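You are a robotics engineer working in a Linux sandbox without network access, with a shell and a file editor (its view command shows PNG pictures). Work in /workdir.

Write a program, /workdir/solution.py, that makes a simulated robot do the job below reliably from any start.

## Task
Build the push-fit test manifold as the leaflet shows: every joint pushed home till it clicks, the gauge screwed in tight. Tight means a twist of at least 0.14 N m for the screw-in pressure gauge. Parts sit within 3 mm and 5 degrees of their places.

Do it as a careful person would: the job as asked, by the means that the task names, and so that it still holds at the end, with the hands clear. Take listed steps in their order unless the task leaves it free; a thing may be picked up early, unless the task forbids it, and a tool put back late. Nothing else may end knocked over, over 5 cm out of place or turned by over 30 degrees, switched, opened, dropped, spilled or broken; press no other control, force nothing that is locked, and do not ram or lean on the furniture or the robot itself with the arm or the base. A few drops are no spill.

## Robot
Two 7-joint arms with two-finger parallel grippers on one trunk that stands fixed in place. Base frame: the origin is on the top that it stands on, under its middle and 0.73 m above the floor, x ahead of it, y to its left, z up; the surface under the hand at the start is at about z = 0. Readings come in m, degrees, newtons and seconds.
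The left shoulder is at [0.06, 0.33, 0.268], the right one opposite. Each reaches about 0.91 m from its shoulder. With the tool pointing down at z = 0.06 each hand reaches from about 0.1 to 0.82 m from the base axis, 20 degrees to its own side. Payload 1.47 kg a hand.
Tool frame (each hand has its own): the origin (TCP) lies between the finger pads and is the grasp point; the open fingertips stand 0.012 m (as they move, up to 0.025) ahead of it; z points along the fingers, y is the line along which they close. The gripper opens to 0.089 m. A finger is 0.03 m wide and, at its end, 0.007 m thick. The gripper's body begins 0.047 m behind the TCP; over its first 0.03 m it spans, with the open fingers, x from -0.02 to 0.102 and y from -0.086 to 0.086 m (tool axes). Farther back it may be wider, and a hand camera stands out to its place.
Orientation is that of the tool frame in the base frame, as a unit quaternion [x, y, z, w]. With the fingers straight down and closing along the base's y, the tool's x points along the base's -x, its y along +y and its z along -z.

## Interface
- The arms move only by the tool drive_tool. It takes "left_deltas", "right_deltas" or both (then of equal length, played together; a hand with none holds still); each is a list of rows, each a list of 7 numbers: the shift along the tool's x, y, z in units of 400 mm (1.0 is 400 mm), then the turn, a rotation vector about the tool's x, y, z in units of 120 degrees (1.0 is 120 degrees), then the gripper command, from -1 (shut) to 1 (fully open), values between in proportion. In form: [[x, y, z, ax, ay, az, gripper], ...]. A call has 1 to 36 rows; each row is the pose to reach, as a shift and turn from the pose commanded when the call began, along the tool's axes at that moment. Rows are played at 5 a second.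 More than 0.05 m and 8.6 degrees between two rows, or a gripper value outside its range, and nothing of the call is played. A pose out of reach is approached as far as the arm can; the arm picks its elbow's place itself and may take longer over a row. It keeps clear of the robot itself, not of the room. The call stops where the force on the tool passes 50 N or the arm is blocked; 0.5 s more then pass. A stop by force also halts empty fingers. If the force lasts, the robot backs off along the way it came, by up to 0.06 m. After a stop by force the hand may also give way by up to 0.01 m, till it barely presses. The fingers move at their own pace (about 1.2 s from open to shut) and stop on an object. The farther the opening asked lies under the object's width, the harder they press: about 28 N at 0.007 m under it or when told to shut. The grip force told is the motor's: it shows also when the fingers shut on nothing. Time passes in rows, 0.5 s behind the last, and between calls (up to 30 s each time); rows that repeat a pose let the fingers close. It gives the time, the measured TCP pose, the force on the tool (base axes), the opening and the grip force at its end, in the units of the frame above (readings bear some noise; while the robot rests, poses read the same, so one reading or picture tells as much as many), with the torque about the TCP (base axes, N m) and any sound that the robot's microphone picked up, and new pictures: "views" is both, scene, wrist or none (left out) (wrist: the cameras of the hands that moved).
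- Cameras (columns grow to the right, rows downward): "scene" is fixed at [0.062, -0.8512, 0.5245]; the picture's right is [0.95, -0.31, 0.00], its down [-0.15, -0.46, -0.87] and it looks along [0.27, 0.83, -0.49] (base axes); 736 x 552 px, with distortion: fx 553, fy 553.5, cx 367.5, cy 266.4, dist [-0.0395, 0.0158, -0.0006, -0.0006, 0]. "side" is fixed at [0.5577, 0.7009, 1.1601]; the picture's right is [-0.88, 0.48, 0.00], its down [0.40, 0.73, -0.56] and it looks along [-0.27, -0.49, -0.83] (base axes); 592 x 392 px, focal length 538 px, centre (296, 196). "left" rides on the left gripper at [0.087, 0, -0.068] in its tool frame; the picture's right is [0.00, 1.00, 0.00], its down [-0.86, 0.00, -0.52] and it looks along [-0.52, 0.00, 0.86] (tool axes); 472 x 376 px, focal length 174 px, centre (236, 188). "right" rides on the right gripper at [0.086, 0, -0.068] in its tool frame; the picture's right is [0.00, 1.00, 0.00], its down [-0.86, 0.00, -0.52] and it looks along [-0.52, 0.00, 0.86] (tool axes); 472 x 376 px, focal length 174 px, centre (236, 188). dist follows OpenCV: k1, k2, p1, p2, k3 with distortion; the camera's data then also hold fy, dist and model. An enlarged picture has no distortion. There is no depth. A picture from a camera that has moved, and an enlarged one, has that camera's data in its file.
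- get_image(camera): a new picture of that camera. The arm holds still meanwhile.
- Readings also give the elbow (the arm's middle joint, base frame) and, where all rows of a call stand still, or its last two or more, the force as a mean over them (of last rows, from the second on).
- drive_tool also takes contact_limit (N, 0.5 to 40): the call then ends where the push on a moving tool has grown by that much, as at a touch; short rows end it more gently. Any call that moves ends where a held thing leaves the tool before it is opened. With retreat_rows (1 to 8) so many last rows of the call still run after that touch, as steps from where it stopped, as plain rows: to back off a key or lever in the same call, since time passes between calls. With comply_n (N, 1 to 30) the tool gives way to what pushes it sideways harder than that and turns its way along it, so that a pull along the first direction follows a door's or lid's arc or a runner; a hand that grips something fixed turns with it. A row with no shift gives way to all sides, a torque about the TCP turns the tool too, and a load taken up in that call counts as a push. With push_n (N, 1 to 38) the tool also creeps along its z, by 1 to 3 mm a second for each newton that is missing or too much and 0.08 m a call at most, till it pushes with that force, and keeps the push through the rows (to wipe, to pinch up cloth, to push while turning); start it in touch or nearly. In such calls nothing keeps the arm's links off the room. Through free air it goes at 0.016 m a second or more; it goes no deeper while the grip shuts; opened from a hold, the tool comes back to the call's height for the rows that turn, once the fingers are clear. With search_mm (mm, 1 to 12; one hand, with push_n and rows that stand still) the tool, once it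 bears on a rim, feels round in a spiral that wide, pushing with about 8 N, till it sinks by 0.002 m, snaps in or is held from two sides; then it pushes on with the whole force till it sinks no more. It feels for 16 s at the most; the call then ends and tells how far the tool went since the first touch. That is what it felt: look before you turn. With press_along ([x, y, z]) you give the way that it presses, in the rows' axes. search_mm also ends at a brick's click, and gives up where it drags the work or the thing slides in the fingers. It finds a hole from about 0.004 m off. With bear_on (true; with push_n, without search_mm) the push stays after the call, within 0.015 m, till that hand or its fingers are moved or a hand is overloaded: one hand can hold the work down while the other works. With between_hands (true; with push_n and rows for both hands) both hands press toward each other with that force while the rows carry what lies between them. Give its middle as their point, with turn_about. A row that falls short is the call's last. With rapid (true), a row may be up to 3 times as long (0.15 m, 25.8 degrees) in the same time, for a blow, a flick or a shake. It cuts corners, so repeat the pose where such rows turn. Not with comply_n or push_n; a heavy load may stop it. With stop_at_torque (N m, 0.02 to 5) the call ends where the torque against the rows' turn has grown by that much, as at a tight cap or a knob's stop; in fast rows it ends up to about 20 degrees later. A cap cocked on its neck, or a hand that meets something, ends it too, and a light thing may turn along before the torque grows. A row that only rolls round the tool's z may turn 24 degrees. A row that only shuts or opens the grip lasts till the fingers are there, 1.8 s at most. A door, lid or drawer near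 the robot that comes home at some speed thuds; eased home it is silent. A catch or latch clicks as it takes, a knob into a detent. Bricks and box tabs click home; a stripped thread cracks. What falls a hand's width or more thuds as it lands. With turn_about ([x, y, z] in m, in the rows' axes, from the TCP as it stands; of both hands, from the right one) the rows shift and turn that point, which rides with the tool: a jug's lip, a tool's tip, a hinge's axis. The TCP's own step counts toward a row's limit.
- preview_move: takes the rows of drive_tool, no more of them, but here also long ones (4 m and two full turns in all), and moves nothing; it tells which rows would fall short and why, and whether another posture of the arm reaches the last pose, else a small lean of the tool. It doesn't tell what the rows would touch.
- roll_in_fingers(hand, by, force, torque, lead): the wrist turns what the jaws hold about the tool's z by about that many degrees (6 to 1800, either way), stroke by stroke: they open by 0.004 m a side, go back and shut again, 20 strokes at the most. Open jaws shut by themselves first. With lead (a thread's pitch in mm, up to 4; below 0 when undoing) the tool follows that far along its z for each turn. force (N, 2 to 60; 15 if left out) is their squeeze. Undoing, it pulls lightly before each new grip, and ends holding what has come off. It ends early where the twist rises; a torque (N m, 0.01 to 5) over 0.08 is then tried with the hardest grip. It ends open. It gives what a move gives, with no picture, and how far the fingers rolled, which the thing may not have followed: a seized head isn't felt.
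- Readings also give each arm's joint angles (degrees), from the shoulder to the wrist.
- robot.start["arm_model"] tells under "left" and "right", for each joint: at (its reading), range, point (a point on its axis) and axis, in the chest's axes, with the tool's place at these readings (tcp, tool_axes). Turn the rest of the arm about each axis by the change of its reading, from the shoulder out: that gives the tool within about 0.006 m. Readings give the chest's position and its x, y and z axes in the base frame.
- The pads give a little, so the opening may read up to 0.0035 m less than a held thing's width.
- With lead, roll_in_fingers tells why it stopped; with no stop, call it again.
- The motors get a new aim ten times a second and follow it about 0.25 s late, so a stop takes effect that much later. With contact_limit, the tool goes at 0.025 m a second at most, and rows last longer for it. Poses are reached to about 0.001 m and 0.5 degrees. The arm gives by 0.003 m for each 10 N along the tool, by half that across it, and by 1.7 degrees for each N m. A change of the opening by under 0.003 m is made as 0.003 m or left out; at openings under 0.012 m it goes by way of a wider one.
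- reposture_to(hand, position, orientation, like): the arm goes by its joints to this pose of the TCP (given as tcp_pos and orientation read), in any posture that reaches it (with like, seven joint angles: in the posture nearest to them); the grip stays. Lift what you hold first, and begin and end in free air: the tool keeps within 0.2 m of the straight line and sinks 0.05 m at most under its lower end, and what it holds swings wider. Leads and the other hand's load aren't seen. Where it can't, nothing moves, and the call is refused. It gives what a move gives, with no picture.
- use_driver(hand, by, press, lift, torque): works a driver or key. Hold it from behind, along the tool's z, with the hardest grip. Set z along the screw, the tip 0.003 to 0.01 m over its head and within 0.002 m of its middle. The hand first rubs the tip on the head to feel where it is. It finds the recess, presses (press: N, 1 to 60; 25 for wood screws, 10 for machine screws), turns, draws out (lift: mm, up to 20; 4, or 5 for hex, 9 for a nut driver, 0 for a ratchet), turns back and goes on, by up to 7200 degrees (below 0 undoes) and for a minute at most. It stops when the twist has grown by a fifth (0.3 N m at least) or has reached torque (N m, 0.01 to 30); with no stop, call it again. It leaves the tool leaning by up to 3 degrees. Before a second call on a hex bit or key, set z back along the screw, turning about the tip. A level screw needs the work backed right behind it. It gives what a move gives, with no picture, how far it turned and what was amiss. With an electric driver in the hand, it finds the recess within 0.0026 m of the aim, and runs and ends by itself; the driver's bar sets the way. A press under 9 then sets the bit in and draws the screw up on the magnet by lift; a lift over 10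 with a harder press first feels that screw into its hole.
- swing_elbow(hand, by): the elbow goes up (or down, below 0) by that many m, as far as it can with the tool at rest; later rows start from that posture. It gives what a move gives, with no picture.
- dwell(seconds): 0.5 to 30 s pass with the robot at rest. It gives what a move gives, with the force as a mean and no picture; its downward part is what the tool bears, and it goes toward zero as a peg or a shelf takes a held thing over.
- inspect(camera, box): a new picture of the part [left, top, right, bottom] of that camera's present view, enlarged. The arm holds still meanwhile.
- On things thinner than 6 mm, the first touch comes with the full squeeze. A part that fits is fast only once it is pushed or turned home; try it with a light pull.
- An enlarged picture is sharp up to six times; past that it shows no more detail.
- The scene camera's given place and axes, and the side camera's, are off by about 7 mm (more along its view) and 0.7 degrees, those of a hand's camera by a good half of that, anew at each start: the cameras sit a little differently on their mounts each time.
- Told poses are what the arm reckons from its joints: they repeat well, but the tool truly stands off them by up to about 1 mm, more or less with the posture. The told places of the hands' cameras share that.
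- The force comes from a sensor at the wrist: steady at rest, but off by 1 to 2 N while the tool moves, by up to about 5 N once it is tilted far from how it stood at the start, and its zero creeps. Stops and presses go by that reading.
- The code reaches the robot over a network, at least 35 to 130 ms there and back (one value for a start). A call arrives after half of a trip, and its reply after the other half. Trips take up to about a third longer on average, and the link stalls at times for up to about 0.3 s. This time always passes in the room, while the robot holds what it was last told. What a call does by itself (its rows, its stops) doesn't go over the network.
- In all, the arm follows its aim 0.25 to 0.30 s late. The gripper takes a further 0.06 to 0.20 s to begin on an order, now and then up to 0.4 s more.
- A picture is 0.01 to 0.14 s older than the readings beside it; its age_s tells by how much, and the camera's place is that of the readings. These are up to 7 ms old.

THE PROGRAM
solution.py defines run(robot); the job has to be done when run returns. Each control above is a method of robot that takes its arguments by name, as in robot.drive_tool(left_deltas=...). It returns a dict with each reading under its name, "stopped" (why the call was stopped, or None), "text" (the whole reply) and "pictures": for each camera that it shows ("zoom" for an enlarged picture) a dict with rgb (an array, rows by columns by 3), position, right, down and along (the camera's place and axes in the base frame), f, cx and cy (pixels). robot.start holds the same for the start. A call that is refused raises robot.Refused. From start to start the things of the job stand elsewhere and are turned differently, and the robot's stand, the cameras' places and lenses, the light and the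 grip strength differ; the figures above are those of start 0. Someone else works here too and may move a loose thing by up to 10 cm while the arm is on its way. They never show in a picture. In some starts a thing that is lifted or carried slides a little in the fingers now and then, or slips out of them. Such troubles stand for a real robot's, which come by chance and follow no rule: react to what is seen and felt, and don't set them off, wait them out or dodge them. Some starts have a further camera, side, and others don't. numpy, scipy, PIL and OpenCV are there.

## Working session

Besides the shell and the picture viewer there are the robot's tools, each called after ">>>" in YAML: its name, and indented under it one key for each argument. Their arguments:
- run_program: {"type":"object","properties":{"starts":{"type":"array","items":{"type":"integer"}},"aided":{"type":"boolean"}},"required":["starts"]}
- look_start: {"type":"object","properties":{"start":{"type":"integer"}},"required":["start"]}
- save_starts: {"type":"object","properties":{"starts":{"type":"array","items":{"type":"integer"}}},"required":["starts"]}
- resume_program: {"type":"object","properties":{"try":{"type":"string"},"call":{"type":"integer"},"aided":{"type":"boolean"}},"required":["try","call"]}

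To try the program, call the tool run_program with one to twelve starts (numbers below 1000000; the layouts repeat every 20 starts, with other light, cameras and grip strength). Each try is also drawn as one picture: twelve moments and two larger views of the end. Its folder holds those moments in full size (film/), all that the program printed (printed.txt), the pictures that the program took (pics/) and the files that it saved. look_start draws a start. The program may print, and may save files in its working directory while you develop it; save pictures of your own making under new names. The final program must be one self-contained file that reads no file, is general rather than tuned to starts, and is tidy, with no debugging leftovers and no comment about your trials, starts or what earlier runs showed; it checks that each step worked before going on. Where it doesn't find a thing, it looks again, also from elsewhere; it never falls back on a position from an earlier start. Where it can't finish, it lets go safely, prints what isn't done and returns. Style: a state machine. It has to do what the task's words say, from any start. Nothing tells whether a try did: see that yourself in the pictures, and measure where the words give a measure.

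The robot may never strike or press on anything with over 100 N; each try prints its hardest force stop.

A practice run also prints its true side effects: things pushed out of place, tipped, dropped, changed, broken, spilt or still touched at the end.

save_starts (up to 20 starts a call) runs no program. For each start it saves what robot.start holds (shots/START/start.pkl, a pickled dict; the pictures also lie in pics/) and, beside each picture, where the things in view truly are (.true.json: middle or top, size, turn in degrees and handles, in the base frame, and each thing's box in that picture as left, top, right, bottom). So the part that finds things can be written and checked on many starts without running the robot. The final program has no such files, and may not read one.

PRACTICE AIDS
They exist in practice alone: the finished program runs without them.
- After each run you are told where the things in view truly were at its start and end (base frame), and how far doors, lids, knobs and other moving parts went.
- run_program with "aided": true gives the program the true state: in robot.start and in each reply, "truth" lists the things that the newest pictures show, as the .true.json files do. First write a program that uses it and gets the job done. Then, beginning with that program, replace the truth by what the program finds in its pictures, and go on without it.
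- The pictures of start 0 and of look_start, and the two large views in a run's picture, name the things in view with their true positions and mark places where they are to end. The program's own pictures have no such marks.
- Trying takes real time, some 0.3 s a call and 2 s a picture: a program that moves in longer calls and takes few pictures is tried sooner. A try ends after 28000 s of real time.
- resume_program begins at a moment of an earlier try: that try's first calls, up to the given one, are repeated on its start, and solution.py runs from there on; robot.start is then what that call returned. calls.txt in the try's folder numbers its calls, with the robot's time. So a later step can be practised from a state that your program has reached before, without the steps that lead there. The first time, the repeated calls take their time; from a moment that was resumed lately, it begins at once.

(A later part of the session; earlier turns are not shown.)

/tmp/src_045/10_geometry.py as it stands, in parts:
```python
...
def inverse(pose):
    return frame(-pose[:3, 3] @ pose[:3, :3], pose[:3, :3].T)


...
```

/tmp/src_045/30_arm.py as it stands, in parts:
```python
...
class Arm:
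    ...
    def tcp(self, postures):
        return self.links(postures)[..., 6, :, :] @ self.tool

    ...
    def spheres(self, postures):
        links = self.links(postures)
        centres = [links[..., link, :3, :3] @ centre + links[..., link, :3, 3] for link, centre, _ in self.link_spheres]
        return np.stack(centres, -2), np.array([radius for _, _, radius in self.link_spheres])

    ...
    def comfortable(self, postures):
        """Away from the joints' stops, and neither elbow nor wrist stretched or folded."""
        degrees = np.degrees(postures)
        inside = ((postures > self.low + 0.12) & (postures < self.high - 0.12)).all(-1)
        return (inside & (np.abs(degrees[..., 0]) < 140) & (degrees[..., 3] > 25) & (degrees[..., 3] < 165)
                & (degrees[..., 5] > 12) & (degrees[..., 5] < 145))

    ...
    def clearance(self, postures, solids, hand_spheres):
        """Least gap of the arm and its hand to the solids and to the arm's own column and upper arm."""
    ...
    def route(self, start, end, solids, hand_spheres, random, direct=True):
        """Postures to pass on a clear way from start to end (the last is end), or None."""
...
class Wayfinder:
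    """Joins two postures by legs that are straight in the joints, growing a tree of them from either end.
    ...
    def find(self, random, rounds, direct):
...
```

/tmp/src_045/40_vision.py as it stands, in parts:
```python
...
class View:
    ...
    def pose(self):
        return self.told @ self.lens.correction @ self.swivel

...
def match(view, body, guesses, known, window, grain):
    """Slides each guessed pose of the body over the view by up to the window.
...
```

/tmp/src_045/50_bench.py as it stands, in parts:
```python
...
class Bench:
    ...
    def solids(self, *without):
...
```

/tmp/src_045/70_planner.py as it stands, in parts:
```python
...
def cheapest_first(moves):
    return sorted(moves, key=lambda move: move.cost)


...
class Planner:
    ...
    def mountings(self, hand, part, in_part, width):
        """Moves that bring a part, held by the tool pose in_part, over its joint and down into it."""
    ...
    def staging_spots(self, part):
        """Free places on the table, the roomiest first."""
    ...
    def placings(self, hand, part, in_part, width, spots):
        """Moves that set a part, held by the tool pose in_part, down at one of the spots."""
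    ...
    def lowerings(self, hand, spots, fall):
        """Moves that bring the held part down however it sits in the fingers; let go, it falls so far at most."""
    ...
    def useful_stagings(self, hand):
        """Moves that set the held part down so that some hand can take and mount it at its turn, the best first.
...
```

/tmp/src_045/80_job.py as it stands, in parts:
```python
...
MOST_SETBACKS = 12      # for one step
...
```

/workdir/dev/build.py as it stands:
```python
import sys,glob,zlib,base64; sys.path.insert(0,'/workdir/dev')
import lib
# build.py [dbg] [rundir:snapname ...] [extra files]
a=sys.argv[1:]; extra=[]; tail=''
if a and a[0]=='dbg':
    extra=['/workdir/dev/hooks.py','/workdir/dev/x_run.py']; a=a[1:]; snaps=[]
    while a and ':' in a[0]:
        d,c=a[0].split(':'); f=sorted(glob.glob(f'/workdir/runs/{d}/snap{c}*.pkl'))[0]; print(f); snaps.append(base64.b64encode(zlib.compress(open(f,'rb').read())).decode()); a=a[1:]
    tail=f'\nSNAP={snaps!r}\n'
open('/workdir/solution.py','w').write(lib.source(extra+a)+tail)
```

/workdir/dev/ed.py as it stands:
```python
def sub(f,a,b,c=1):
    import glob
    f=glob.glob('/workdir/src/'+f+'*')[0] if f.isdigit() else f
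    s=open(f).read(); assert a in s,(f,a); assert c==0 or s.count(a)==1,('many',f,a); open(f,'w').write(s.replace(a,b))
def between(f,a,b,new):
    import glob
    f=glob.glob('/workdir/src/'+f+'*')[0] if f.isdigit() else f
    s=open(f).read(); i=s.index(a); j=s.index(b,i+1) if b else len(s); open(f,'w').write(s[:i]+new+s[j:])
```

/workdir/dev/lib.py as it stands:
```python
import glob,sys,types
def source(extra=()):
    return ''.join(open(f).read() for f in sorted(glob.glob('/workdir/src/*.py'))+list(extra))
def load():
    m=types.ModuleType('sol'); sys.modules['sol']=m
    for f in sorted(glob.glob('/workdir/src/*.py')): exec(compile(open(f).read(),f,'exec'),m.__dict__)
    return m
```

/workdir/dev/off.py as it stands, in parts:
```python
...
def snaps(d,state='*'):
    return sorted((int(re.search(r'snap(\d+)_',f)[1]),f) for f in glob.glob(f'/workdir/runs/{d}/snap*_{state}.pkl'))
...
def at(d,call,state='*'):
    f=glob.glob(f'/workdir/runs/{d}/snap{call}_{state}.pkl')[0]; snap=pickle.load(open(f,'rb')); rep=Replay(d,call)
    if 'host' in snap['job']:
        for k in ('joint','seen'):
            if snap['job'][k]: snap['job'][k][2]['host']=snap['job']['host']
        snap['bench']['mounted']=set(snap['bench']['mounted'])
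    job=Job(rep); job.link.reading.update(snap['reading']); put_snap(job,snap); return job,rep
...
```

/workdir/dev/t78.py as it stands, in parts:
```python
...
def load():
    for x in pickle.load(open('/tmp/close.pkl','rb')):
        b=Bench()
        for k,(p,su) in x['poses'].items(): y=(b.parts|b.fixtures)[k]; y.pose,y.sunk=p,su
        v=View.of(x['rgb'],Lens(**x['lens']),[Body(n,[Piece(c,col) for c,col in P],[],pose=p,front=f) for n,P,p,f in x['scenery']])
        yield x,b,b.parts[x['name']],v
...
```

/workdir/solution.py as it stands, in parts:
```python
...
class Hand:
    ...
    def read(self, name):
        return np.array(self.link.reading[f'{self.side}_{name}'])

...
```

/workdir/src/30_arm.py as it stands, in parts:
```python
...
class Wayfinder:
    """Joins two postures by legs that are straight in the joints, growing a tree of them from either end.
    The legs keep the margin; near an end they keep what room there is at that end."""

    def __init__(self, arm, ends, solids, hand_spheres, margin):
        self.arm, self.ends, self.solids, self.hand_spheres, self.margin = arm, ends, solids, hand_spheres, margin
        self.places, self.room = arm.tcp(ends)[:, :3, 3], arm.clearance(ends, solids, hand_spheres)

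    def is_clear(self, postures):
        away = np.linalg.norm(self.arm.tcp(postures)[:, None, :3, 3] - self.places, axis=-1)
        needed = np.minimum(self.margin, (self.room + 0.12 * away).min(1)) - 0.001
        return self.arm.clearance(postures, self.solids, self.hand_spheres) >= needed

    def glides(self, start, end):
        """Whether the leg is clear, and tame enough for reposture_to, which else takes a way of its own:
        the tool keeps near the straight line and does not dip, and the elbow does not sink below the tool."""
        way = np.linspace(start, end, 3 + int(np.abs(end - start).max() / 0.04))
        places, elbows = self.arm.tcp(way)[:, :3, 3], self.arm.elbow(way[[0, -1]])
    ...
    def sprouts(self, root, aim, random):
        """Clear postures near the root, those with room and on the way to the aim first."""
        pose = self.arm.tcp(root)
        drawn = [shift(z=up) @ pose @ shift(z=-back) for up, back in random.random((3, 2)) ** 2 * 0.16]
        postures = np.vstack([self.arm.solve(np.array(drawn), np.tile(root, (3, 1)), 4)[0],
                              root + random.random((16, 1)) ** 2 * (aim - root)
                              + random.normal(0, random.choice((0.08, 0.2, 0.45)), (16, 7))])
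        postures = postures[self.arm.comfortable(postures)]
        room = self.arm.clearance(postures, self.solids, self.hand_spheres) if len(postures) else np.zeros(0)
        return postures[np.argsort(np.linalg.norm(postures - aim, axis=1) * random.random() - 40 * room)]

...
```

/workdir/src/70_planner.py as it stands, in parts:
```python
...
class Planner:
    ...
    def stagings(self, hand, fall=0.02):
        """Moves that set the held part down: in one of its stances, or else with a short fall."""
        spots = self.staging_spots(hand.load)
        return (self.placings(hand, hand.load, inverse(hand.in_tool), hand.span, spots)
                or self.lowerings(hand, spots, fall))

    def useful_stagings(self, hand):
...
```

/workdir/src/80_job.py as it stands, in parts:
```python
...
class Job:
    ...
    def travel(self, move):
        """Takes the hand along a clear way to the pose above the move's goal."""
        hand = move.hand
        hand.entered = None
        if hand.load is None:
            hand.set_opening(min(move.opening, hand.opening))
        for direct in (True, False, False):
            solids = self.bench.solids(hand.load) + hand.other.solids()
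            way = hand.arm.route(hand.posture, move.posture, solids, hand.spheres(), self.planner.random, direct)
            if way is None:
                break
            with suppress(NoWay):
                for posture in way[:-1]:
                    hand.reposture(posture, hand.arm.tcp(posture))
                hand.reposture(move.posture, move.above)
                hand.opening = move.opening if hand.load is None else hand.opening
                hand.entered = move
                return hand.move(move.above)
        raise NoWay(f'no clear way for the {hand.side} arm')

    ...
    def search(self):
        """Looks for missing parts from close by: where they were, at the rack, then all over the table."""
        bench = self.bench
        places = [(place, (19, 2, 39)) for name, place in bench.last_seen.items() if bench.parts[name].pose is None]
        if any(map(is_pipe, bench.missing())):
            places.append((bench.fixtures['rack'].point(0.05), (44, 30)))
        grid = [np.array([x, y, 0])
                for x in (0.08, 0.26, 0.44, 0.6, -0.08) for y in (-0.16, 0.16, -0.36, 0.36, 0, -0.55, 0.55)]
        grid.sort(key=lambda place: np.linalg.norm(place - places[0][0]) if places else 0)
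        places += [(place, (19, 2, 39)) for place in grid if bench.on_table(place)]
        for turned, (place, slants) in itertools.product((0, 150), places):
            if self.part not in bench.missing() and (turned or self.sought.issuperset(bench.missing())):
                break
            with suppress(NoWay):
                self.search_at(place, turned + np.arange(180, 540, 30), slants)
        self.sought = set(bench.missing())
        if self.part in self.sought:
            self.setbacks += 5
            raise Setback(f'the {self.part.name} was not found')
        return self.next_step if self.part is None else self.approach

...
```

View /workdir/runs/046_start295/film.png

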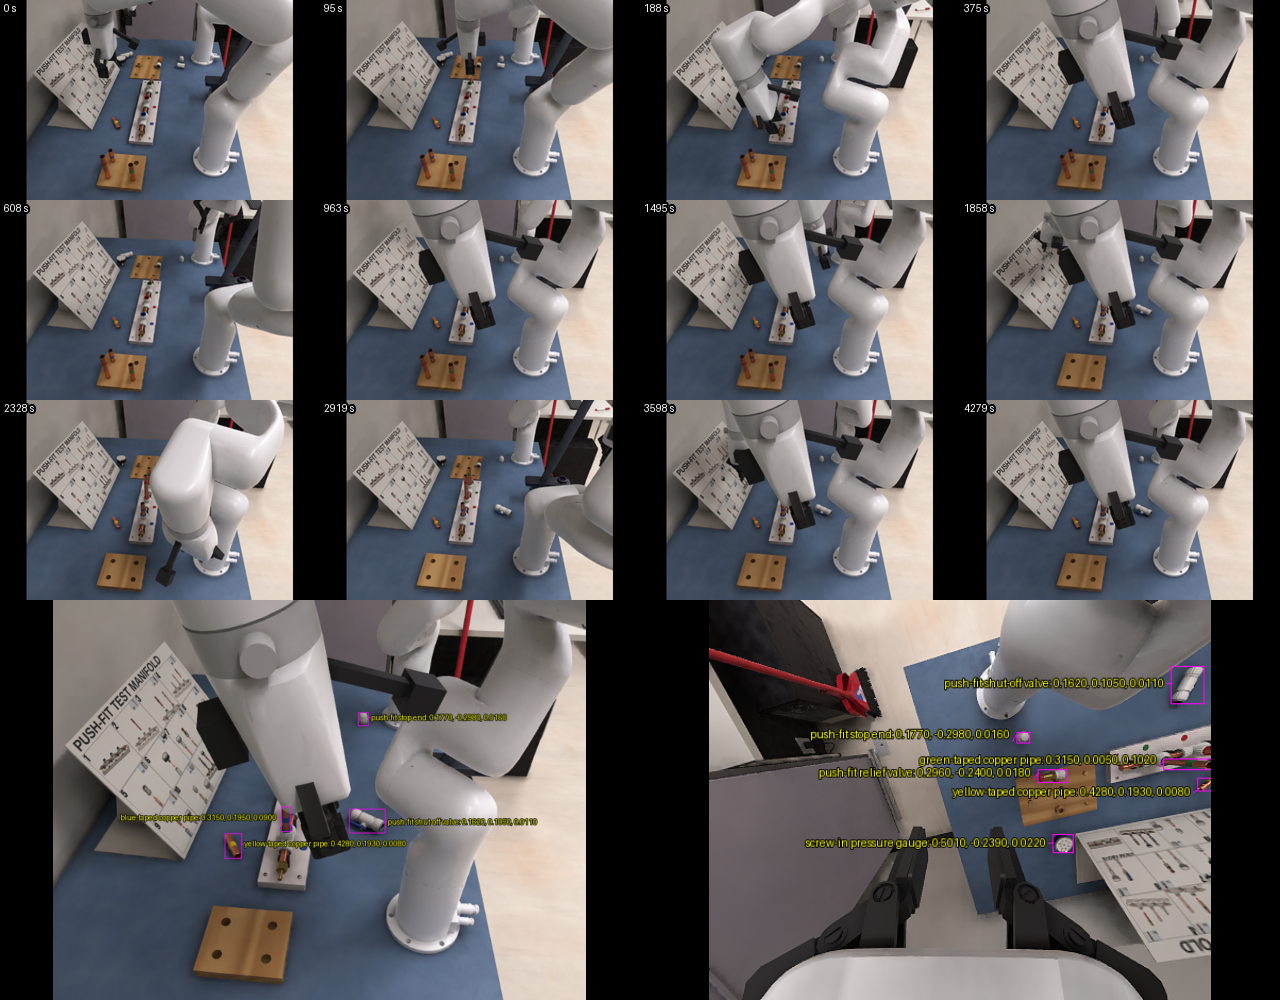

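```bash
cd /workdir && grep -h "held thing left" runs/0[34]*/log.txt | grep -v "^!!" | awk '{print $2}' | sort | uniq -c; grep "repos.*held thing left" runs/0[34]*/log.txt | cut -c6-95; cd dev; cat > t97.py <<'EOF'
import re,glob,pickle,sys
import numpy as np
sys.path.insert(0,'.')
rows=[];legs=[]
for f in sorted(glob.glob('/workdir/runs/04[0246]_*/log.txt')):
    st=None;last={}
    for l in open(f):
        if l.startswith('=='): st=l.split()[1]; continue
        m=re.match(r'(\d+) (\w+) +([lr]) .* t ([\d.]+) \[([^\]]*)\].* w ([\d.]+) ([\d.]+)',l)
        if not m: continue
        p=np.array(m[5].split(),float)/1000; t=float(m[4])
        if m[2]=='repos' and st in('carry','set_down') and float(m[7])>15 and m[3] in last:
            legs.append((st,p[2],np.linalg.norm((p-last[m[3]])[:2]),*p[:2]))
        last[m[3]]=p
for st in('carry','set_down'):
    a=np.array([x[1:] for x in legs if x[0]==st])
    print(st,len(a),'z pct',np.percentile(a[:,0],[50,75,90,97,100]).round(2),'len',np.percentile(a[:,1],[50,75,90,97,100]).round(2),'|y|',np.percentile(abs(a[:,3]),[50,75,90,97,100]).round(2),'x',np.percentile(a[:,2],[0,3,50,97,100]).round(2))
for f in sorted(glob.glob('/workdir/runs/046_*/poses.pkl')): print(np.round(pickle.load(open(f,'rb'))['extent'],2).tolist())
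EOF
python t97.py; sed -n 150,190p ../src/30_arm.py
```

```text
     24 drive
     13 repos
032_start165/log.txt:91 repos l 0  t 189.4 [413.2 182.1 242.6] F [-2.9 -7.4  3. ] T [ 0.77
034_start197/log.txt:54 repos l 0  t 96.9 [ 344.4 -316.7  201.9] F [2.7 2.  5.7] T [-0.16 
035_start212/log.txt:429 repos r 0  t 866.8 [400.1   6.3 269.5] F [-0.5  1.1  3.3] T [-0.0
039_start250/log.txt:155 repos l 0  t 263.6 [422.3 221.4 262.2] F [ 0.  -0.4 -1.7] T [ 0.0
039_start250/log.txt:401 repos l 0  t 756.0 [276.6 410.1 156.6] F [0.2 0.7 0. ] T [-0.06  
039_start253/log.txt:52 repos r 0  t 106.1 [ 562.5 -302.9  129. ] F [ 0.6 -0.1  0.3] T [0.
039_start253/log.txt:159 repos l 0  t 319.7 [510.4 251.3 440.7] F [0.9 0.7 0.3] T [-0.1   
040_start246/log.txt:118 repos r 0  t 211.2 [299.7 238.2 216.3] F [ 1.7 -0.6  1.8] T [0.04
040_start251/log.txt:378 repos l 0  t 736.5 [451.2 506.7 373.2] F [ 0.   0.1 -0.6] T [0.03
044_start289/log.txt:313 repos l 0  t 632.2 [485.  -78.1 197.2] F [3.3 2.5 3.5] T [-0.27  
046_start293/log.txt:394 repos l 0  t 779.6 [425.6 -33.  169.9] F [-0.4 -1.2  1. ] T [ 0.1
046_start293/log.txt:544 repos l 0  t 1051.5 [528.  418.4 154. ] F [-0.8  4.2 -1.7] T [-0.
046_start295/log.txt:51 repos l 0  t 117.4 [558.3 524.5 177.3] F [0.4 1.3 1.9] T [ 0.01  0
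carry 577 z pct [0.25 0.3  0.41 0.52 0.85] len [0.18 0.28 0.36 0.45 0.67] |y| [0.09 0.15 0.23 0.39 0.59] x [0.08 0.18 0.28 0.5  0.64]
set_down 117 z pct [0.13 0.3  0.43 0.6  0.7 ] len [0.2  0.32 0.46 0.65 0.72] |y| [0.22 0.39 0.51 0.54 0.58] x [0.14 0.2  0.46 0.59 0.62]
[[-0.16, -0.56], [0.65, 0.75]]
[[-0.06, -0.6], [0.74, 0.7]]
[[-0.07, -0.55], [0.74, 0.76]]
[[-0.06, -0.6], [0.74, 0.7]]
[[-0.1, -0.65], [0.69, 0.65]]
[[-0.17, -0.66], [0.64, 0.65]]
[[-0.11, -0.61], [0.71, 0.7]]
[[-0.16, -0.66], [0.64, 0.65]]
        """Solves for the chosen goals from each of the variants, keeping one of its joints as it is."""
        index, seeds = np.repeat(chosen, len(variants)), np.tile(variants, (len(chosen), 1))
        wrists = (goals @ WRIST_IN_TOOL)[index, :3] - self.shoulder
        seeds[:, 0] += np.arctan2(wrists[:, 1], wrists[:, 0]) * np.sign(self.axes[0, 2])
        apart = np.swapaxes(self.tcp(seeds), 1, 2)[:, :3, :3] @ goals[index, :3, :3]
        handedness = np.sign(self.axes[6] @ self.tool[:3, 2])
        seeds[:, 6] = handedness * np.arctan2(apart[:, 1, 0] - apart[:, 0, 1], apart[:, 0, 0] + apart[:, 1, 1])
        postures, arrived = self.solve(goals[index], seeds, 18, np.arange(7) != kept_joint)
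        postures = np.radians(wrapped(np.degrees(postures)))
        keep = np.flatnonzero(arrived & self.comfortable(postures))
        _, first = np.unique(np.c_[index[keep], np.round(postures[keep] / 0.1)], axis=0, return_index=True)
        return postures[keep[first]], index[keep[first]]

    def comfortable(self, postures):
        """Away from the joints' stops, and neither elbow nor wrist stretched or folded."""
        degrees = np.degrees(postures)
        inside = ((postures > self.low + 0.12) & (postures < self.high - 0.12)).all(-1)
        return (inside & (np.abs(degrees[..., 0]) < 140) & (degrees[..., 3] > 25) & (degrees[..., 3] < 165)
                & (degrees[..., 5] > 12) & (degrees[..., 5] < 145))

    def strain(self, postures):
        """How awkward a posture is: 0 for an easy one, about 1 for a poor one."""
        degrees = np.degrees(postures)
        to_stop = np.degrees(np.minimum(postures - self.low, self.high - postures)).min(-1)
        return (np.abs(degrees[..., 2]) / 300 + np.maximum(0, 25 - to_stop) / 40
                + np.maximum(0, 40 - degrees[..., 5]) / 60 + np.maximum(0, degrees[..., 5] - 115) / 50
                + np.maximum(0, degrees[..., 3] - 145) / 40 + np.maximum(0, 50 - degrees[..., 3]) / 40)

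    def clearance(self, postures, solids, hand_spheres):
        """Least gap of the arm and its hand to the solids and to the arm's own column and upper arm."""
        centres, radii = self.spheres(postures)
        hand, sizes = place_spheres(self.tcp(postures), hand_spheres), hand_spheres[:, 3]
        bulky = sizes > 0.02
        own = np.linalg.norm(hand[..., bulky, None, :] - centres[..., None, :9, :], axis=-1)
        own += np.where(np.arange(9) < 3, -SELF_GAP, 0.02)
        return np.minimum.reduce([gap(solids, centres, radii), gap(solids + self.berth, hand, sizes),
                                  gap(self.berth, centres[..., 8:, :], radii[8:]),
                                  (own - sizes[bulky, None] - radii[:9]).min((-1, -2))])

    def route(self, start, end, solids, hand_spheres, random, direct=True):
        """Postures to pass on a clear way from start to end (the last is end), or None."""
```

```bash
cd /workdir && python - <<'EOF'
import sys; sys.path.insert(0,'dev')
from ed import *
sub('30','''    def route(self, start, end, solids, hand_spheres, random, direct=True):
        """Postures to pass on a clear way from start to end (the last is end), or None."""
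        for margin, rounds in ((0.025, 150), (0.012, 500)):
            way = Wayfinder(self, np.array([start, end]), solids, hand_spheres, margin).find(random, rounds, direct)
''','''    def route(self, start, end, solids, hand_spheres, random, direct, loaded):
        """Postures to pass on a clear way from start to end (the last is end), or None.
        A load is kept low where that can be done, so that it does not fall far if it slips."""
        low_ways = [(0.025, 60, 0.26), (0.025, 90, 0.34), (0.025, 90, 0.42)] * loaded
        for margin, rounds, ceiling in low_ways + [(0.025, 150, np.inf), (0.012, 500, np.inf)]:
            finder = Wayfinder(self, np.array([start, end]), solids, hand_spheres, margin, ceiling)
            way = finder.find(random, rounds, direct)
''')
sub('30','''    The legs keep the margin; near an end they keep what room there is at that end."""

    def __init__(self, arm, ends, solids, hand_spheres, margin):
        self.arm, self.ends, self.solids, self.hand_spheres, self.margin = arm, ends, solids, hand_spheres, margin
        self.places, self.room = arm.tcp(ends)[:, :3, 3], arm.clearance(ends, solids, hand_spheres)
''','''    The legs keep the margin; near an end they keep what room there is at that end.
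    Where they meet, the tool is under the ceiling, or hardly above the higher end."""

    def __init__(self, arm, ends, solids, hand_spheres, margin, ceiling=np.inf):
        self.arm, self.ends, self.solids, self.hand_spheres, self.margin = arm, ends, solids, hand_spheres, margin
        self.places, self.room = arm.tcp(ends)[:, :3, 3], arm.clearance(ends, solids, hand_spheres)
        self.ceiling = max(ceiling, self.places[:, 2].max() + 0.04)
''')
sub('30','''        postures = postures[self.arm.comfortable(postures)]
        room =''','''        postures = postures[self.arm.comfortable(postures) & (self.arm.tcp(postures)[:, 2, 3] < self.ceiling)]
        room =''')
sub('80','''            way = hand.arm.route(hand.posture, move.posture, solids, hand.spheres(), self.planner.random, direct)
''','''            way = hand.arm.route(hand.posture, move.posture, solids, hand.spheres(), self.planner.random, direct,
                                 loaded=hand.load is not None)
''')
sub('80','''            self.setbacks += 5
''','''            self.setbacks += MOST_SETBACKS if self.early else MOST_SETBACKS // 2
''')
sub('70','''        """Moves that set the held part down: in one of its stances, or else with a short fall."""
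        spots = self.staging_spots(hand.load)
        return (self.placings(hand, hand.load, inverse(hand.in_tool), hand.span, spots)
                or self.lowerings(hand, spots, fall))
''','''        """Moves that set the held part down, rather near than far: in one of its stances, or else with a short fall."""
        spots = self.staging_spots(hand.load)
        moves = (self.placings(hand, hand.load, inverse(hand.in_tool), hand.span, spots)
                 or self.lowerings(hand, spots, fall))
        return cheapest_first(replace(move, cost=move.cost + 1.2 * np.linalg.norm((move.goal - hand.pose)[:2, 3]))
                              for move in moves)
''')
EOF
grep -n "\.route(" src/*.py; awk 'length>120' src/*.py
cd dev && cat > t98.py <<'EOF'
from off import *
import sys
t0=time.time(); out=[]
for d in sorted(x.split('/')[-1] for r in sys.argv[1:] for x in glob.glob(f'/workdir/runs/{r}_start*') if '295' not in x or r=='x') if sys.argv[1]!='295' else ['046_start295']:
    for st in('set_down','carry'):
        for call,f in snaps(d,st):
            if st=='carry' and call%3: continue
            job,rep=at(d,call,st); P=job.planner; h=job.hand
            if h.load is None: continue
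            mv=P.useful_stagings(h) if st=='set_down' else P.mountings(h,job.part,inverse(h.in_tool),h.span)
            if not mv: continue
            m=mv[0]; solids=job.bench.solids(h.load)+h.other.solids(h.other.rest); r=[]
            for loaded in(False,True):
                t=time.process_time(); way=h.arm.route(h.posture,m.posture,solids,h.spheres(),P.random,True,loaded); t=time.process_time()-t
                if way is None: r+=[np.nan,np.nan,np.nan,t]; continue
                p=h.arm.tcp(np.array([h.posture]+way))[:,:3,3]
                r+=[p[:,2].max(),np.linalg.norm(np.diff(p,axis=0),axis=1).sum(),len(way),t]
            out.append(r)
            if st=='set_down': print(d[4:],job.part.name,np.round(h.pose[:2,3],2),'->',np.round(m.goal[:2,3],2),np.round(r,2),flush=True)
    if time.time()-t0>150: break
a=np.array(out); print(len(a),'mean',np.nanmean(a,0).round(2),'max',np.nanmax(a,0).round(2),'none',np.isnan(a).sum(0))
EOF
(timeout 260 python t98.py 046 > /tmp/g1.txt 2>&1 &) ; timeout 260 python t98.py 044 > /tmp/g2.txt 2>&1; sleep 8; cat /tmp/g1.txt /tmp/g2.txt
```

```text
src/80_job.py:69:            way = hand.arm.route(hand.posture, move.posture, solids, hand.spheres(), self.planner.random, direct,
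start292 gauge [ 0.07 -0.16] -> [0.34 0.05] [0.13 0.38 1.   0.02 0.13 0.38 1.   0.02]
start292 shut-off valve [ 0.26 -0.17] -> [0.32 0.01] [0.13 0.18 1.   0.02 0.13 0.18 1.   0.02]
start292 yellow pipe [0.29 0.16] -> [0.35 0.17] [0.12 0.06 1.   0.02 0.12 0.06 1.   0.02]
start293 gauge fitting [ 0.6  -0.28] -> [ 0.54 -0.32] [0.13 0.06 1.   0.02 0.13 0.06 1.   0.02]
start293 gauge [ 0.24 -0.31] -> [ 0.16 -0.1 ] [0.42 1.12 2.   0.1  0.17 0.5  2.   0.15]
start293 gauge [0.55 0.34] -> [0.37 0.55] [0.12 0.32 1.   0.02 0.12 0.32 1.   0.02]
start293 gauge [0.31 0.56] -> [0.52 0.47] [0.12 0.26 1.   0.02 0.12 0.26 1.   0.02]
start293 yellow pipe [0.38 0.13] -> [0.51 0.48] [0.26 0.47 2.   1.13 0.19 0.43 2.   0.86]
start299 yellow pipe [0.4  0.12] -> [0.53 0.48] [0.39 0.82 3.   0.11 0.24 0.55 3.   0.3 ]
start302 yellow pipe [0.21 0.2 ] -> [ 0.49 -0.31] [0.16 0.58 2.   0.13 0.17 0.56 2.   0.28]
start308 shut-off valve [0.17 0.04] -> [ 0.39 -0.1 ] [0.13 0.27 1.   0.02 0.13 0.27 1.   0.02]
start311 relief valve [ 0.07 -0.15] -> [0.44 0.44] [0.35 1.11 4.   0.4  0.22 0.82 4.   1.4 ]
start311 stop end [ 0.15 -0.08] -> [0.41 0.36] [0.38 0.94 3.   0.26 0.23 0.79 3.   1.23]
30 mean [0.28 0.53 1.83 0.13 0.2  0.39 1.9  0.32] max [0.57 1.32 4.   1.13 0.28 0.82 4.   2.12] none [0 0 0 0 0 0 0 0]
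start280 yellow pipe [0.42 0.02] -> [ 0.48 -0.18] [0.13 0.21 1.   0.01 0.13 0.21 1.   0.01]
start283 shut-off valve [ 0.27 -0.4 ] -> [ 0.42 -0.27] [0.13 0.22 1.   0.01 0.13 0.22 1.   0.01]
start283 gauge fitting [ 0.19 -0.24] -> [0.35 0.05] [0.19 0.39 2.   0.04 0.16 0.38 2.   0.04]
start285 yellow pipe [0.22 0.15] -> [0.42 0.17] [0.13 0.2  1.   0.01 0.13 0.2  1.   0.01]
start286 yellow pipe [0.16 0.01] -> [ 0.34 -0.08] [0.13 0.21 1.   0.01 0.13 0.21 1.   0.01]
start289 gauge [ 0.21 -0.33] -> [0.55 0.49] [0.36 1.18 4.   0.4  0.33 1.2  3.   3.05]
start290 shut-off valve [ 0.37 -0.33] -> [0.36 0.55] [0.66 1.56 3.   0.41 0.25 1.3  4.   1.16]
start290 yellow pipe [0.22 0.43] -> [0.53 0.52] [0.19 0.41 2.   0.11 0.18 0.37 2.   0.06]
start290 gauge [ 0.22 -0.05] -> [0.17 0.53] [0.36 1.07 3.   0.16 0.25 0.93 3.   0.57]
start290 gauge [ 0.56 -0.1 ] -> [ 0.53 -0.11] [0.72 1.25 3.   0.12 0.18 0.17 2.   0.09]
start290 gauge [ 0.56 -0.1 ] -> [ 0.53 -0.11] [0.72 1.25 3.   0.12 0.18 0.17 2.   0.07]
start290 gauge [ 0.56 -0.1 ] -> [ 0.53 -0.11] [0.72 1.25 3.   0.12 0.18 0.17 2.   0.09]
start290 gauge [ 0.57 -0.1 ] -> [ 0.53 -0.11] [0.72 1.25 3.   0.08 0.18 0.17 2.   0.05]
start290 gauge [ 0.56 -0.1 ] -> [ 0.53 -0.11] [0.72 1.25 3.   0.08 0.18 0.17 2.   0.06]
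start290 gauge [ 0.56 -0.11] -> [ 0.53 -0.11] [0.72 1.25 3.   0.07 0.18 0.17 2.   0.05]
start290 gauge [ 0.56 -0.1 ] -> [ 0.53 -0.11] [0.72 1.25 3.   0.07 0.18 0.17 2.   0.05]
start290 gauge [ 0.57 -0.1 ] -> [ 0.53 -0.11] [0.72 1.25 3.   0.11 0.18 0.17 2.   0.08]
start290 gauge [ 0.56 -0.11] -> [ 0.53 -0.11] [0.72 1.25 3.   0.07 0.18 0.17 2.   0.06]
start290 gauge [ 0.57 -0.1 ] -> [ 0.53 -0.11] [0.72 1.25 3.   0.1  0.18 0.17 2.   0.08]
47 mean [0.4  0.72 2.28 0.12 0.22 0.41 2.21 0.23] max [0.72 1.56 4.   0.62 0.33 1.3  4.   3.05] none [0 0 0 0 0 0 0 0]
```

```bash
cd /workdir && rm -rf /tmp/src_047 && cp -r src /tmp/src_047 && python dev/build.py && wc -l solution.py && awk 'length>120' solution.py; sed -n 1,45p solution.py; grep -n -i "pickle\|open(\|truth\|debug\|trial\|start [0-9]\|imwrite\|print(" solution.py; python - <<'EOF'
import ast,re,collections
s=open('/workdir/solution.py').read(); t=ast.parse(s)
names=[n.name for n in ast.walk(t) if isinstance(n,(ast.FunctionDef,ast.ClassDef))]
names+=[x.id for n in t.body if isinstance(n,ast.Assign) for tg in n.targets for x in ast.walk(tg) if isinstance(x,ast.Name)]
names+=[a.asname or a.name for n in t.body if isinstance(n,(ast.Import,ast.ImportFrom)) for a in n.names]
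print('unused:',[n for n in set(names) if len(re.findall(r'\b'+n+r'\b',s))<2])
EOF
```

```text
2553 solution.py
"""Builds the push-fit test manifold as its leaflet shows.

The hand cameras find the table, the fixtures and the loose parts by matching painted models of them to the
pictures. For each step a planner chooses a hand, a grasp and a clear way. The part is lined up over its joint
while the free hand watches from the side, and is pushed home till it clicks; the gauge is screwed in to a set
torque. The class Job, at the end of the file, is the state machine that runs it all.
"""

import itertools
from contextlib import contextmanager, suppress
from dataclasses import dataclass, field, replace

import cv2
import numpy as np
from scipy.spatial.transform import Rotation

MM = 0.001
UP = np.array([0.0, 0.0, 1.0])


class Setback(Exception):
    """A step did not come out as it should; the job takes stock and tries again."""


class NoWay(Setback):
    """The planner found no clear way, or the robot refused the one that it found."""


# ---------------------------------------------------------------------------
# Poses are 4 x 4 matrices; lengths are in metres unless a name says otherwise.
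# ---------------------------------------------------------------------------

def frame(origin=(0, 0, 0), axes=None):
    pose = np.eye(4)
    pose[:3, 3] = origin
    if axes is not None:
        pose[:3, :3] = axes
    return pose


def shift(x=0.0, y=0.0, z=0.0):
    return frame((x, y, z))


def turn(axis, degrees):
609:        trials = tinted[::1 + len(tinted) // 200]
610:        alike = np.linalg.norm(tinted[:, :2] - trials[:, None, :2], axis=-1) < 0.07
2025:                print(f'{state.__name__}: {setback}')
2549:        print('Not done: ' + ', '.join(undone) if undone else 'The manifold is built.')
unused: []
```

```bash
cd /workdir && sed -i 's/\btrials = tinted/samples = tinted/; s/- trials\[:, None/- samples[:, None/' src/40_vision.py && python dev/build.py && grep -n "samples" solution.py && md5sum solution.py && cp solution.py /tmp/final_047.py && ls runs | sed 's/.*start//' | sort -n | uniq | tail -22 | tr '\n' ' '
```

```text
609:        samples = tinted[::1 + len(tinted) // 200]
610:        alike = np.linalg.norm(tinted[:, :2] - samples[:, None, :2], axis=-1) < 0.07
39682868316d287dcc6e7a812178a0f7  solution.py
268 271 274 276 277 278 280 281 283 285 286 287 289 290 292 293 295 299 302 304 308 311 
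```

>>> run_program:
  starts: [314,315,316,317,318,329,330,333]

```text
start 314: the program ran to its end; ended at 912 s after 485 calls; force stops 0; side effects: none; picture: runs/047_start314/film.png
truly, at the start (base frame, m): red-taped copper pipe middle [0.345, 0.335, 0.07], turned -90.0 degrees; blue-taped copper pipe middle [0.345, 0.275, 0.043], turned -90.0 degrees; green-taped copper pipe middle [0.265, 0.335, 0.055], turned -90.0 degrees; push-fit gauge fitting middle [0.403, -0.191, 0.013], turned 74.0 degrees; screw-in pressure gauge middle [0.254, -0.412, 0.027], turned -128.0 degrees; push-fit relief valve middle [0.321, -0.514, 0.012], turned 57.0 degrees; push-fit shut-off valve middle [0.357, -0.131, 0.011], turned -107.0 degrees; yellow-taped copper pipe middle [0.185, 0.353, 0.008], turned -98.0 degrees; push-fit stop end middle [0.324, 0.061, 0.016], turned -121.0 degrees; leaflet middle [0.556, -0.05, 0.133], turned -85.0 degrees
truly, at the end (base frame, m): red-taped copper pipe middle [0.265, 0.0, 0.117], turned -39.0 degrees; blue-taped copper pipe middle [0.265, 0.095, 0.09], turned -136.0 degrees; green-taped copper pipe middle [0.265, -0.095, 0.102], turned -13.0 degrees; push-fit gauge fitting middle [0.265, 0.0, 0.183], turned -97.0 degrees; screw-in pressure gauge middle [0.265, 0.0, 0.214], turned 24.0 degrees; push-fit relief valve middle [0.265, -0.095, 0.166], turned -22.0 degrees; push-fit shut-off valve middle [0.26, 0.095, 0.144], turned -89.0 degrees; yellow-taped copper pipe middle [0.266, 0.095, 0.191], turned 17.0 degrees; push-fit stop end middle [0.266, 0.094, 0.216], turned -118.0 degrees
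grip: the lift was stopped
The manifold is built.

start 315: the program ran to its end; ended at 1168 s after 577 calls; force stops 0; side effects: none; picture: runs/047_start315/film.png
truly, at the start (base frame, m): red-taped copper pipe middle [0.395, 0.435, 0.07], turned -90.0 degrees; blue-taped copper pipe middle [0.395, 0.375, 0.043], turned -90.0 degrees; green-taped copper pipe middle [0.315, 0.435, 0.055], turned -90.0 degrees; push-fit gauge fitting middle [0.18, -0.236, 0.013], turned 171.0 degrees; screw-in pressure gauge middle [0.501, -0.239, 0.022], turned 14.0 degrees; push-fit relief valve middle [0.296, -0.24, 0.018], turned -92.0 degrees; push-fit shut-off valve middle [0.488, -0.313, 0.011], turned 123.0 degrees; yellow-taped copper pipe middle [0.428, 0.193, 0.008], turned -58.0 degrees; push-fit stop end middle [0.177, -0.298, 0.016], turned -110.0 degrees; leaflet middle [0.604, 0.022, 0.133], turned -92.0 degrees
truly, at the end (base frame, m): red-taped copper pipe middle [0.315, 0.1, 0.117], turned 151.0 degrees; blue-taped copper pipe middle [0.315, 0.195, 0.09], turned -156.0 degrees; green-taped copper pipe middle [0.315, 0.005, 0.102], turned -90.0 degrees; push-fit gauge fitting middle [0.315, 0.1, 0.183], turned 30.0 degrees; screw-in pressure gauge middle [0.315, 0.1, 0.214], turned -162.0 degrees; push-fit relief valve middle [0.315, 0.005, 0.166], turned -180.0 degrees; push-fit shut-off valve middle [0.31, 0.195, 0.144], turned -89.0 degrees; yellow-taped copper pipe middle [0.316, 0.194, 0.191], turned 75.0 degrees; push-fit stop end middle [0.316, 0.194, 0.216], turned -140.0 degrees
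grip: the gauge has moved
approach: the gauge is no longer where it was
The manifold is built.

start 316: the program ran to its end; ended at 812 s after 430 calls; force stops 0; side effects: none; picture: runs/047_start316/film.png
truly, at the start (base frame, m): red-taped copper pipe middle [0.295, 0.335, 0.07], turned -90.0 degrees; blue-taped copper pipe middle [0.295, 0.275, 0.043], turned -90.0 degrees; green-taped copper pipe middle [0.215, 0.335, 0.055], turned -90.0 degrees; push-fit gauge fitting middle [0.142, -0.159, 0.013], turned 134.0 degrees; screw-in pressure gauge middle [0.274, -0.141, 0.022], turned 19.0 degrees; push-fit relief valve middle [0.248, -0.284, 0.018], turned 22.0 degrees; push-fit shut-off valve middle [0.419, -0.244, 0.011], turned -142.0 degrees; yellow-taped copper pipe middle [0.233, 0.474, 0.008], turned 139.0 degrees; push-fit stop end middle [0.268, -0.358, 0.021], turned -180.0 degrees; leaflet middle [0.492, 0.06, 0.133], turned -92.0 degrees
truly, at the end (base frame, m): red-taped copper pipe middle [0.215, 0.0, 0.117], turned -34.0 degrees; blue-taped copper pipe middle [0.215, 0.095, 0.09], turned -85.0 degrees; green-taped copper pipe middle [0.215, -0.095, 0.102], turned -19.0 degrees; push-fit gauge fitting middle [0.215, 0.0, 0.183], turned 39.0 degrees; screw-in pressure gauge middle [0.215, 0.0, 0.214], turned 58.0 degrees; push-fit relief valve middle [0.215, -0.095, 0.166], turned -30.0 degrees; push-fit shut-off valve middle [0.21, 0.095, 0.144], turned -91.0 degrees; yellow-taped copper pipe middle [0.215, 0.095, 0.191], turned 30.0 degrees; push-fit stop end middle [0.215, 0.095, 0.216], turned 106.0 degrees
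The manifold is built.

start 317: the program ran to its end; ended at 711 s after 382 calls; force stops 0; side effects: none; picture: runs/047_start317/film.png
truly, at the start (base frame, m): red-taped copper pipe middle [0.395, 0.435, 0.07], turned -90.0 degrees; blue-taped copper pipe middle [0.395, 0.375, 0.043], turned -90.0 degrees; green-taped copper pipe middle [0.315, 0.435, 0.055], turned -90.0 degrees; push-fit gauge fitting middle [0.374, -0.365, 0.013], turned -18.0 degrees; screw-in pressure gauge middle [0.207, -0.138, 0.022], turned 42.0 degrees; push-fit relief valve middle [0.295, -0.206, 0.016], turned 90.0 degrees; push-fit shut-off valve middle [0.284, -0.341, 0.015], turned -103.0 degrees; yellow-taped copper pipe middle [0.424, 0.522, 0.008], turned -105.0 degrees; push-fit stop end middle [0.397, 0.067, 0.016], turned -144.0 degrees; leaflet middle [0.578, 0.2, 0.133], turned -83.0 degrees
truly, at the end (base frame, m): red-taped copper pipe middle [0.315, 0.1, 0.117], turned 149.0 degrees; blue-taped copper pipe middle [0.315, 0.195, 0.09], turned -149.0 degrees; green-taped copper pipe middle [0.315, 0.005, 0.102], turned -91.0 degrees; push-fit gauge fitting middle [0.315, 0.1, 0.183], turned -30.0 degrees; screw-in pressure gauge middle [0.315, 0.1, 0.214], turned 50.0 degrees; push-fit relief valve middle [0.315, 0.005, 0.166], turned 179.0 degrees; push-fit shut-off valve middle [0.31, 0.195, 0.144], turned -88.0 degrees; yellow-taped copper pipe middle [0.315, 0.195, 0.191], turned 75.0 degrees; push-fit stop end middle [0.315, 0.196, 0.216], turned -113.0 degrees
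The manifold is built.

start 318: the program ran to its end; ended at 1896 s after 990 calls; force stops 0; side effects: none; picture: runs/047_start318/film.png
truly, at the start (base frame, m): red-taped copper pipe middle [0.295, 0.235, 0.07], turned -90.0 degrees; blue-taped copper pipe middle [0.295, 0.175, 0.043], turned -90.0 degrees; green-taped copper pipe middle [0.215, 0.235, 0.055], turned -90.0 degrees; push-fit gauge fitting middle [0.369, -0.27, 0.013], turned -91.0 degrees; screw-in pressure gauge middle [0.082, -0.089, 0.022], turned 165.0 degrees; push-fit relief valve middle [0.062, -0.479, 0.012], turned -153.0 degrees; push-fit shut-off valve middle [0.361, -0.096, 0.011], turned -51.0 degrees; yellow-taped copper pipe middle [0.348, 0.054, 0.008], turned -144.0 degrees; push-fit stop end middle [0.289, -0.403, 0.021], turned 37.0 degrees; leaflet middle [0.524, -0.1, 0.133], turned -90.0 degrees
truly, at the end (base frame, m): red-taped copper pipe middle [0.215, -0.1, 0.117], turned -91.0 degrees; blue-taped copper pipe middle [0.215, -0.005, 0.09], turned -103.0 degrees; green-taped copper pipe middle [0.215, -0.195, 0.102], turned -77.0 degrees; push-fit gauge fitting middle [0.215, -0.1, 0.183], turned -15.0 degrees; screw-in pressure gauge middle [0.215, -0.1, 0.214], turned 130.0 degrees; push-fit relief valve middle [0.115, -0.358, 0.012], turned -22.0 degrees; push-fit shut-off valve middle [0.361, -0.096, 0.011], turned -51.0 degrees; yellow-taped copper pipe middle [0.348, 0.054, 0.008], turned -144.0 degrees; push-fit stop end middle [0.289, -0.403, 0.021], turned 37.0 degrees
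grip: the lift was stopped
carry: the right arm was stopped on its way: stopped (right hand): the held thing left the tool; the commanded pose is now the measured one
search: the relief valve was not found
search: the relief valve was not found
Not done: relief valve, shut-off valve, yellow pipe, stop end

start 329: the program ran to its end; ended at 852 s after 446 calls; force stops 0; side effects: none; picture: runs/047_start329/film.png
truly, at the start (base frame, m): red-taped copper pipe middle [0.395, 0.335, 0.07], turned -90.0 degrees; blue-taped copper pipe middle [0.395, 0.275, 0.043], turned -90.0 degrees; green-taped copper pipe middle [0.315, 0.335, 0.055], turned -90.0 degrees; push-fit gauge fitting middle [0.154, -0.234, 0.013], turned -41.0 degrees; screw-in pressure gauge middle [0.167, -0.343, 0.022], turned 169.0 degrees; push-fit relief valve middle [0.457, -0.266, 0.015], turned 12.0 degrees; push-fit shut-off valve middle [0.482, -0.198, 0.011], turned -40.0 degrees; yellow-taped copper pipe middle [0.435, 0.41, 0.008], turned 119.0 degrees; push-fit stop end middle [0.157, -0.064, 0.016], turned 12.0 degrees; leaflet middle [0.583, 0.094, 0.133], turned -85.0 degrees
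truly, at the end (base frame, m): red-taped copper pipe middle [0.315, 0.0, 0.117], turned -152.0 degrees; blue-taped copper pipe middle [0.315, 0.095, 0.09], turned -75.0 degrees; green-taped copper pipe middle [0.315, -0.095, 0.102], turned -47.0 degrees; push-fit gauge fitting middle [0.315, 0.0, 0.183], turned 45.0 degrees; screw-in pressure gauge middle [0.315, 0.0, 0.214], turned 145.0 degrees; push-fit relief valve middle [0.315, -0.095, 0.166], turned -14.0 degrees; push-fit shut-off valve middle [0.31, 0.095, 0.144], turned -89.0 degrees; yellow-taped copper pipe middle [0.315, 0.095, 0.191], turned -18.0 degrees; push-fit stop end middle [0.316, 0.094, 0.216], turned 54.0 degrees
The manifold is built.

start 330: the program ran to its end; ended at 979 s after 495 calls; force stops 0; side effects: none; picture: runs/047_start330/film.png
truly, at the start (base frame, m): red-taped copper pipe middle [0.395, 0.435, 0.07], turned -90.0 degrees; blue-taped copper pipe middle [0.395, 0.375, 0.043], turned -90.0 degrees; green-taped copper pipe middle [0.315, 0.435, 0.055], turned -90.0 degrees; push-fit gauge fitting middle [0.486, -0.172, 0.013], turned 118.0 degrees; screw-in pressure gauge middle [0.216, -0.097, 0.022], turned 29.0 degrees; push-fit relief valve middle [0.569, -0.244, 0.012], turned -109.0 degrees; push-fit shut-off valve middle [0.363, -0.358, 0.014], turned -30.0 degrees; yellow-taped copper pipe middle [0.214, 0.415, 0.008], turned 153.0 degrees; push-fit stop end middle [0.342, -0.229, 0.021], turned -101.0 degrees; leaflet middle [0.565, 0.209, 0.133], turned -79.0 degrees
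truly, at the end (base frame, m): red-taped copper pipe middle [0.315, 0.1, 0.117], turned 164.0 degrees; blue-taped copper pipe middle [0.315, 0.195, 0.09], turned -165.0 degrees; green-taped copper pipe middle [0.315, 0.005, 0.102], turned -91.0 degrees; push-fit gauge fitting middle [0.315, 0.1, 0.183], turned -9.0 degrees; screw-in pressure gauge middle [0.315, 0.1, 0.214], turned 43.0 degrees; push-fit relief valve middle [0.315, 0.005, 0.166], turned -52.0 degrees; push-fit shut-off valve middle [0.31, 0.195, 0.144], turned -88.0 degrees; yellow-taped copper pipe middle [0.315, 0.194, 0.191], turned 74.0 degrees; push-fit stop end middle [0.315, 0.194, 0.216], turned 8.0 degrees
The manifold is built.

start 333: the program ran to its end; ended at 956 s after 492 calls; force stops 0; side effects: none; picture: runs/047_start333/film.png
truly, at the start (base frame, m): red-taped copper pipe middle [0.395, 0.385, 0.07], turned -90.0 degrees; blue-taped copper pipe middle [0.395, 0.325, 0.043], turned -90.0 degrees; green-taped copper pipe middle [0.315, 0.385, 0.055], turned -90.0 degrees; push-fit gauge fitting middle [0.596, -0.255, 0.013], turned -17.0 degrees; screw-in pressure gauge middle [0.216, -0.304, 0.022], turned -48.0 degrees; push-fit relief valve middle [0.45, -0.017, 0.013], turned 23.0 degrees; push-fit shut-off valve middle [0.303, -0.156, 0.015], turned 83.0 degrees; yellow-taped copper pipe middle [0.397, 0.115, 0.008], turned 18.0 degrees; push-fit stop end middle [0.47, -0.109, 0.016], turned 148.0 degrees; leaflet middle [0.628, 0.005, 0.133], turned -90.0 degrees
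truly, at the end (base frame, m): red-taped copper pipe middle [0.315, 0.05, 0.117], turned -104.0 degrees; blue-taped copper pipe middle [0.315, 0.145, 0.09], turned -90.0 degrees; green-taped copper pipe middle [0.315, -0.045, 0.102], turned -47.0 degrees; push-fit gauge fitting middle [0.315, 0.05, 0.183], turned -30.0 degrees; screw-in pressure gauge middle [0.315, 0.05, 0.214], turned -51.0 degrees; push-fit relief valve middle [0.315, -0.045, 0.166], turned 37.0 degrees; push-fit shut-off valve middle [0.31, 0.145, 0.144], turned -89.0 degrees; yellow-taped copper pipe middle [0.315, 0.145, 0.191], turned -161.0 degrees; push-fit stop end middle [0.315, 0.144, 0.216], turned 174.0 degrees
carry: no way to get a hand there
carry: no way to get a hand there
carry: no way to get a hand there
grip: the lift was stopped
The manifold is built.
```

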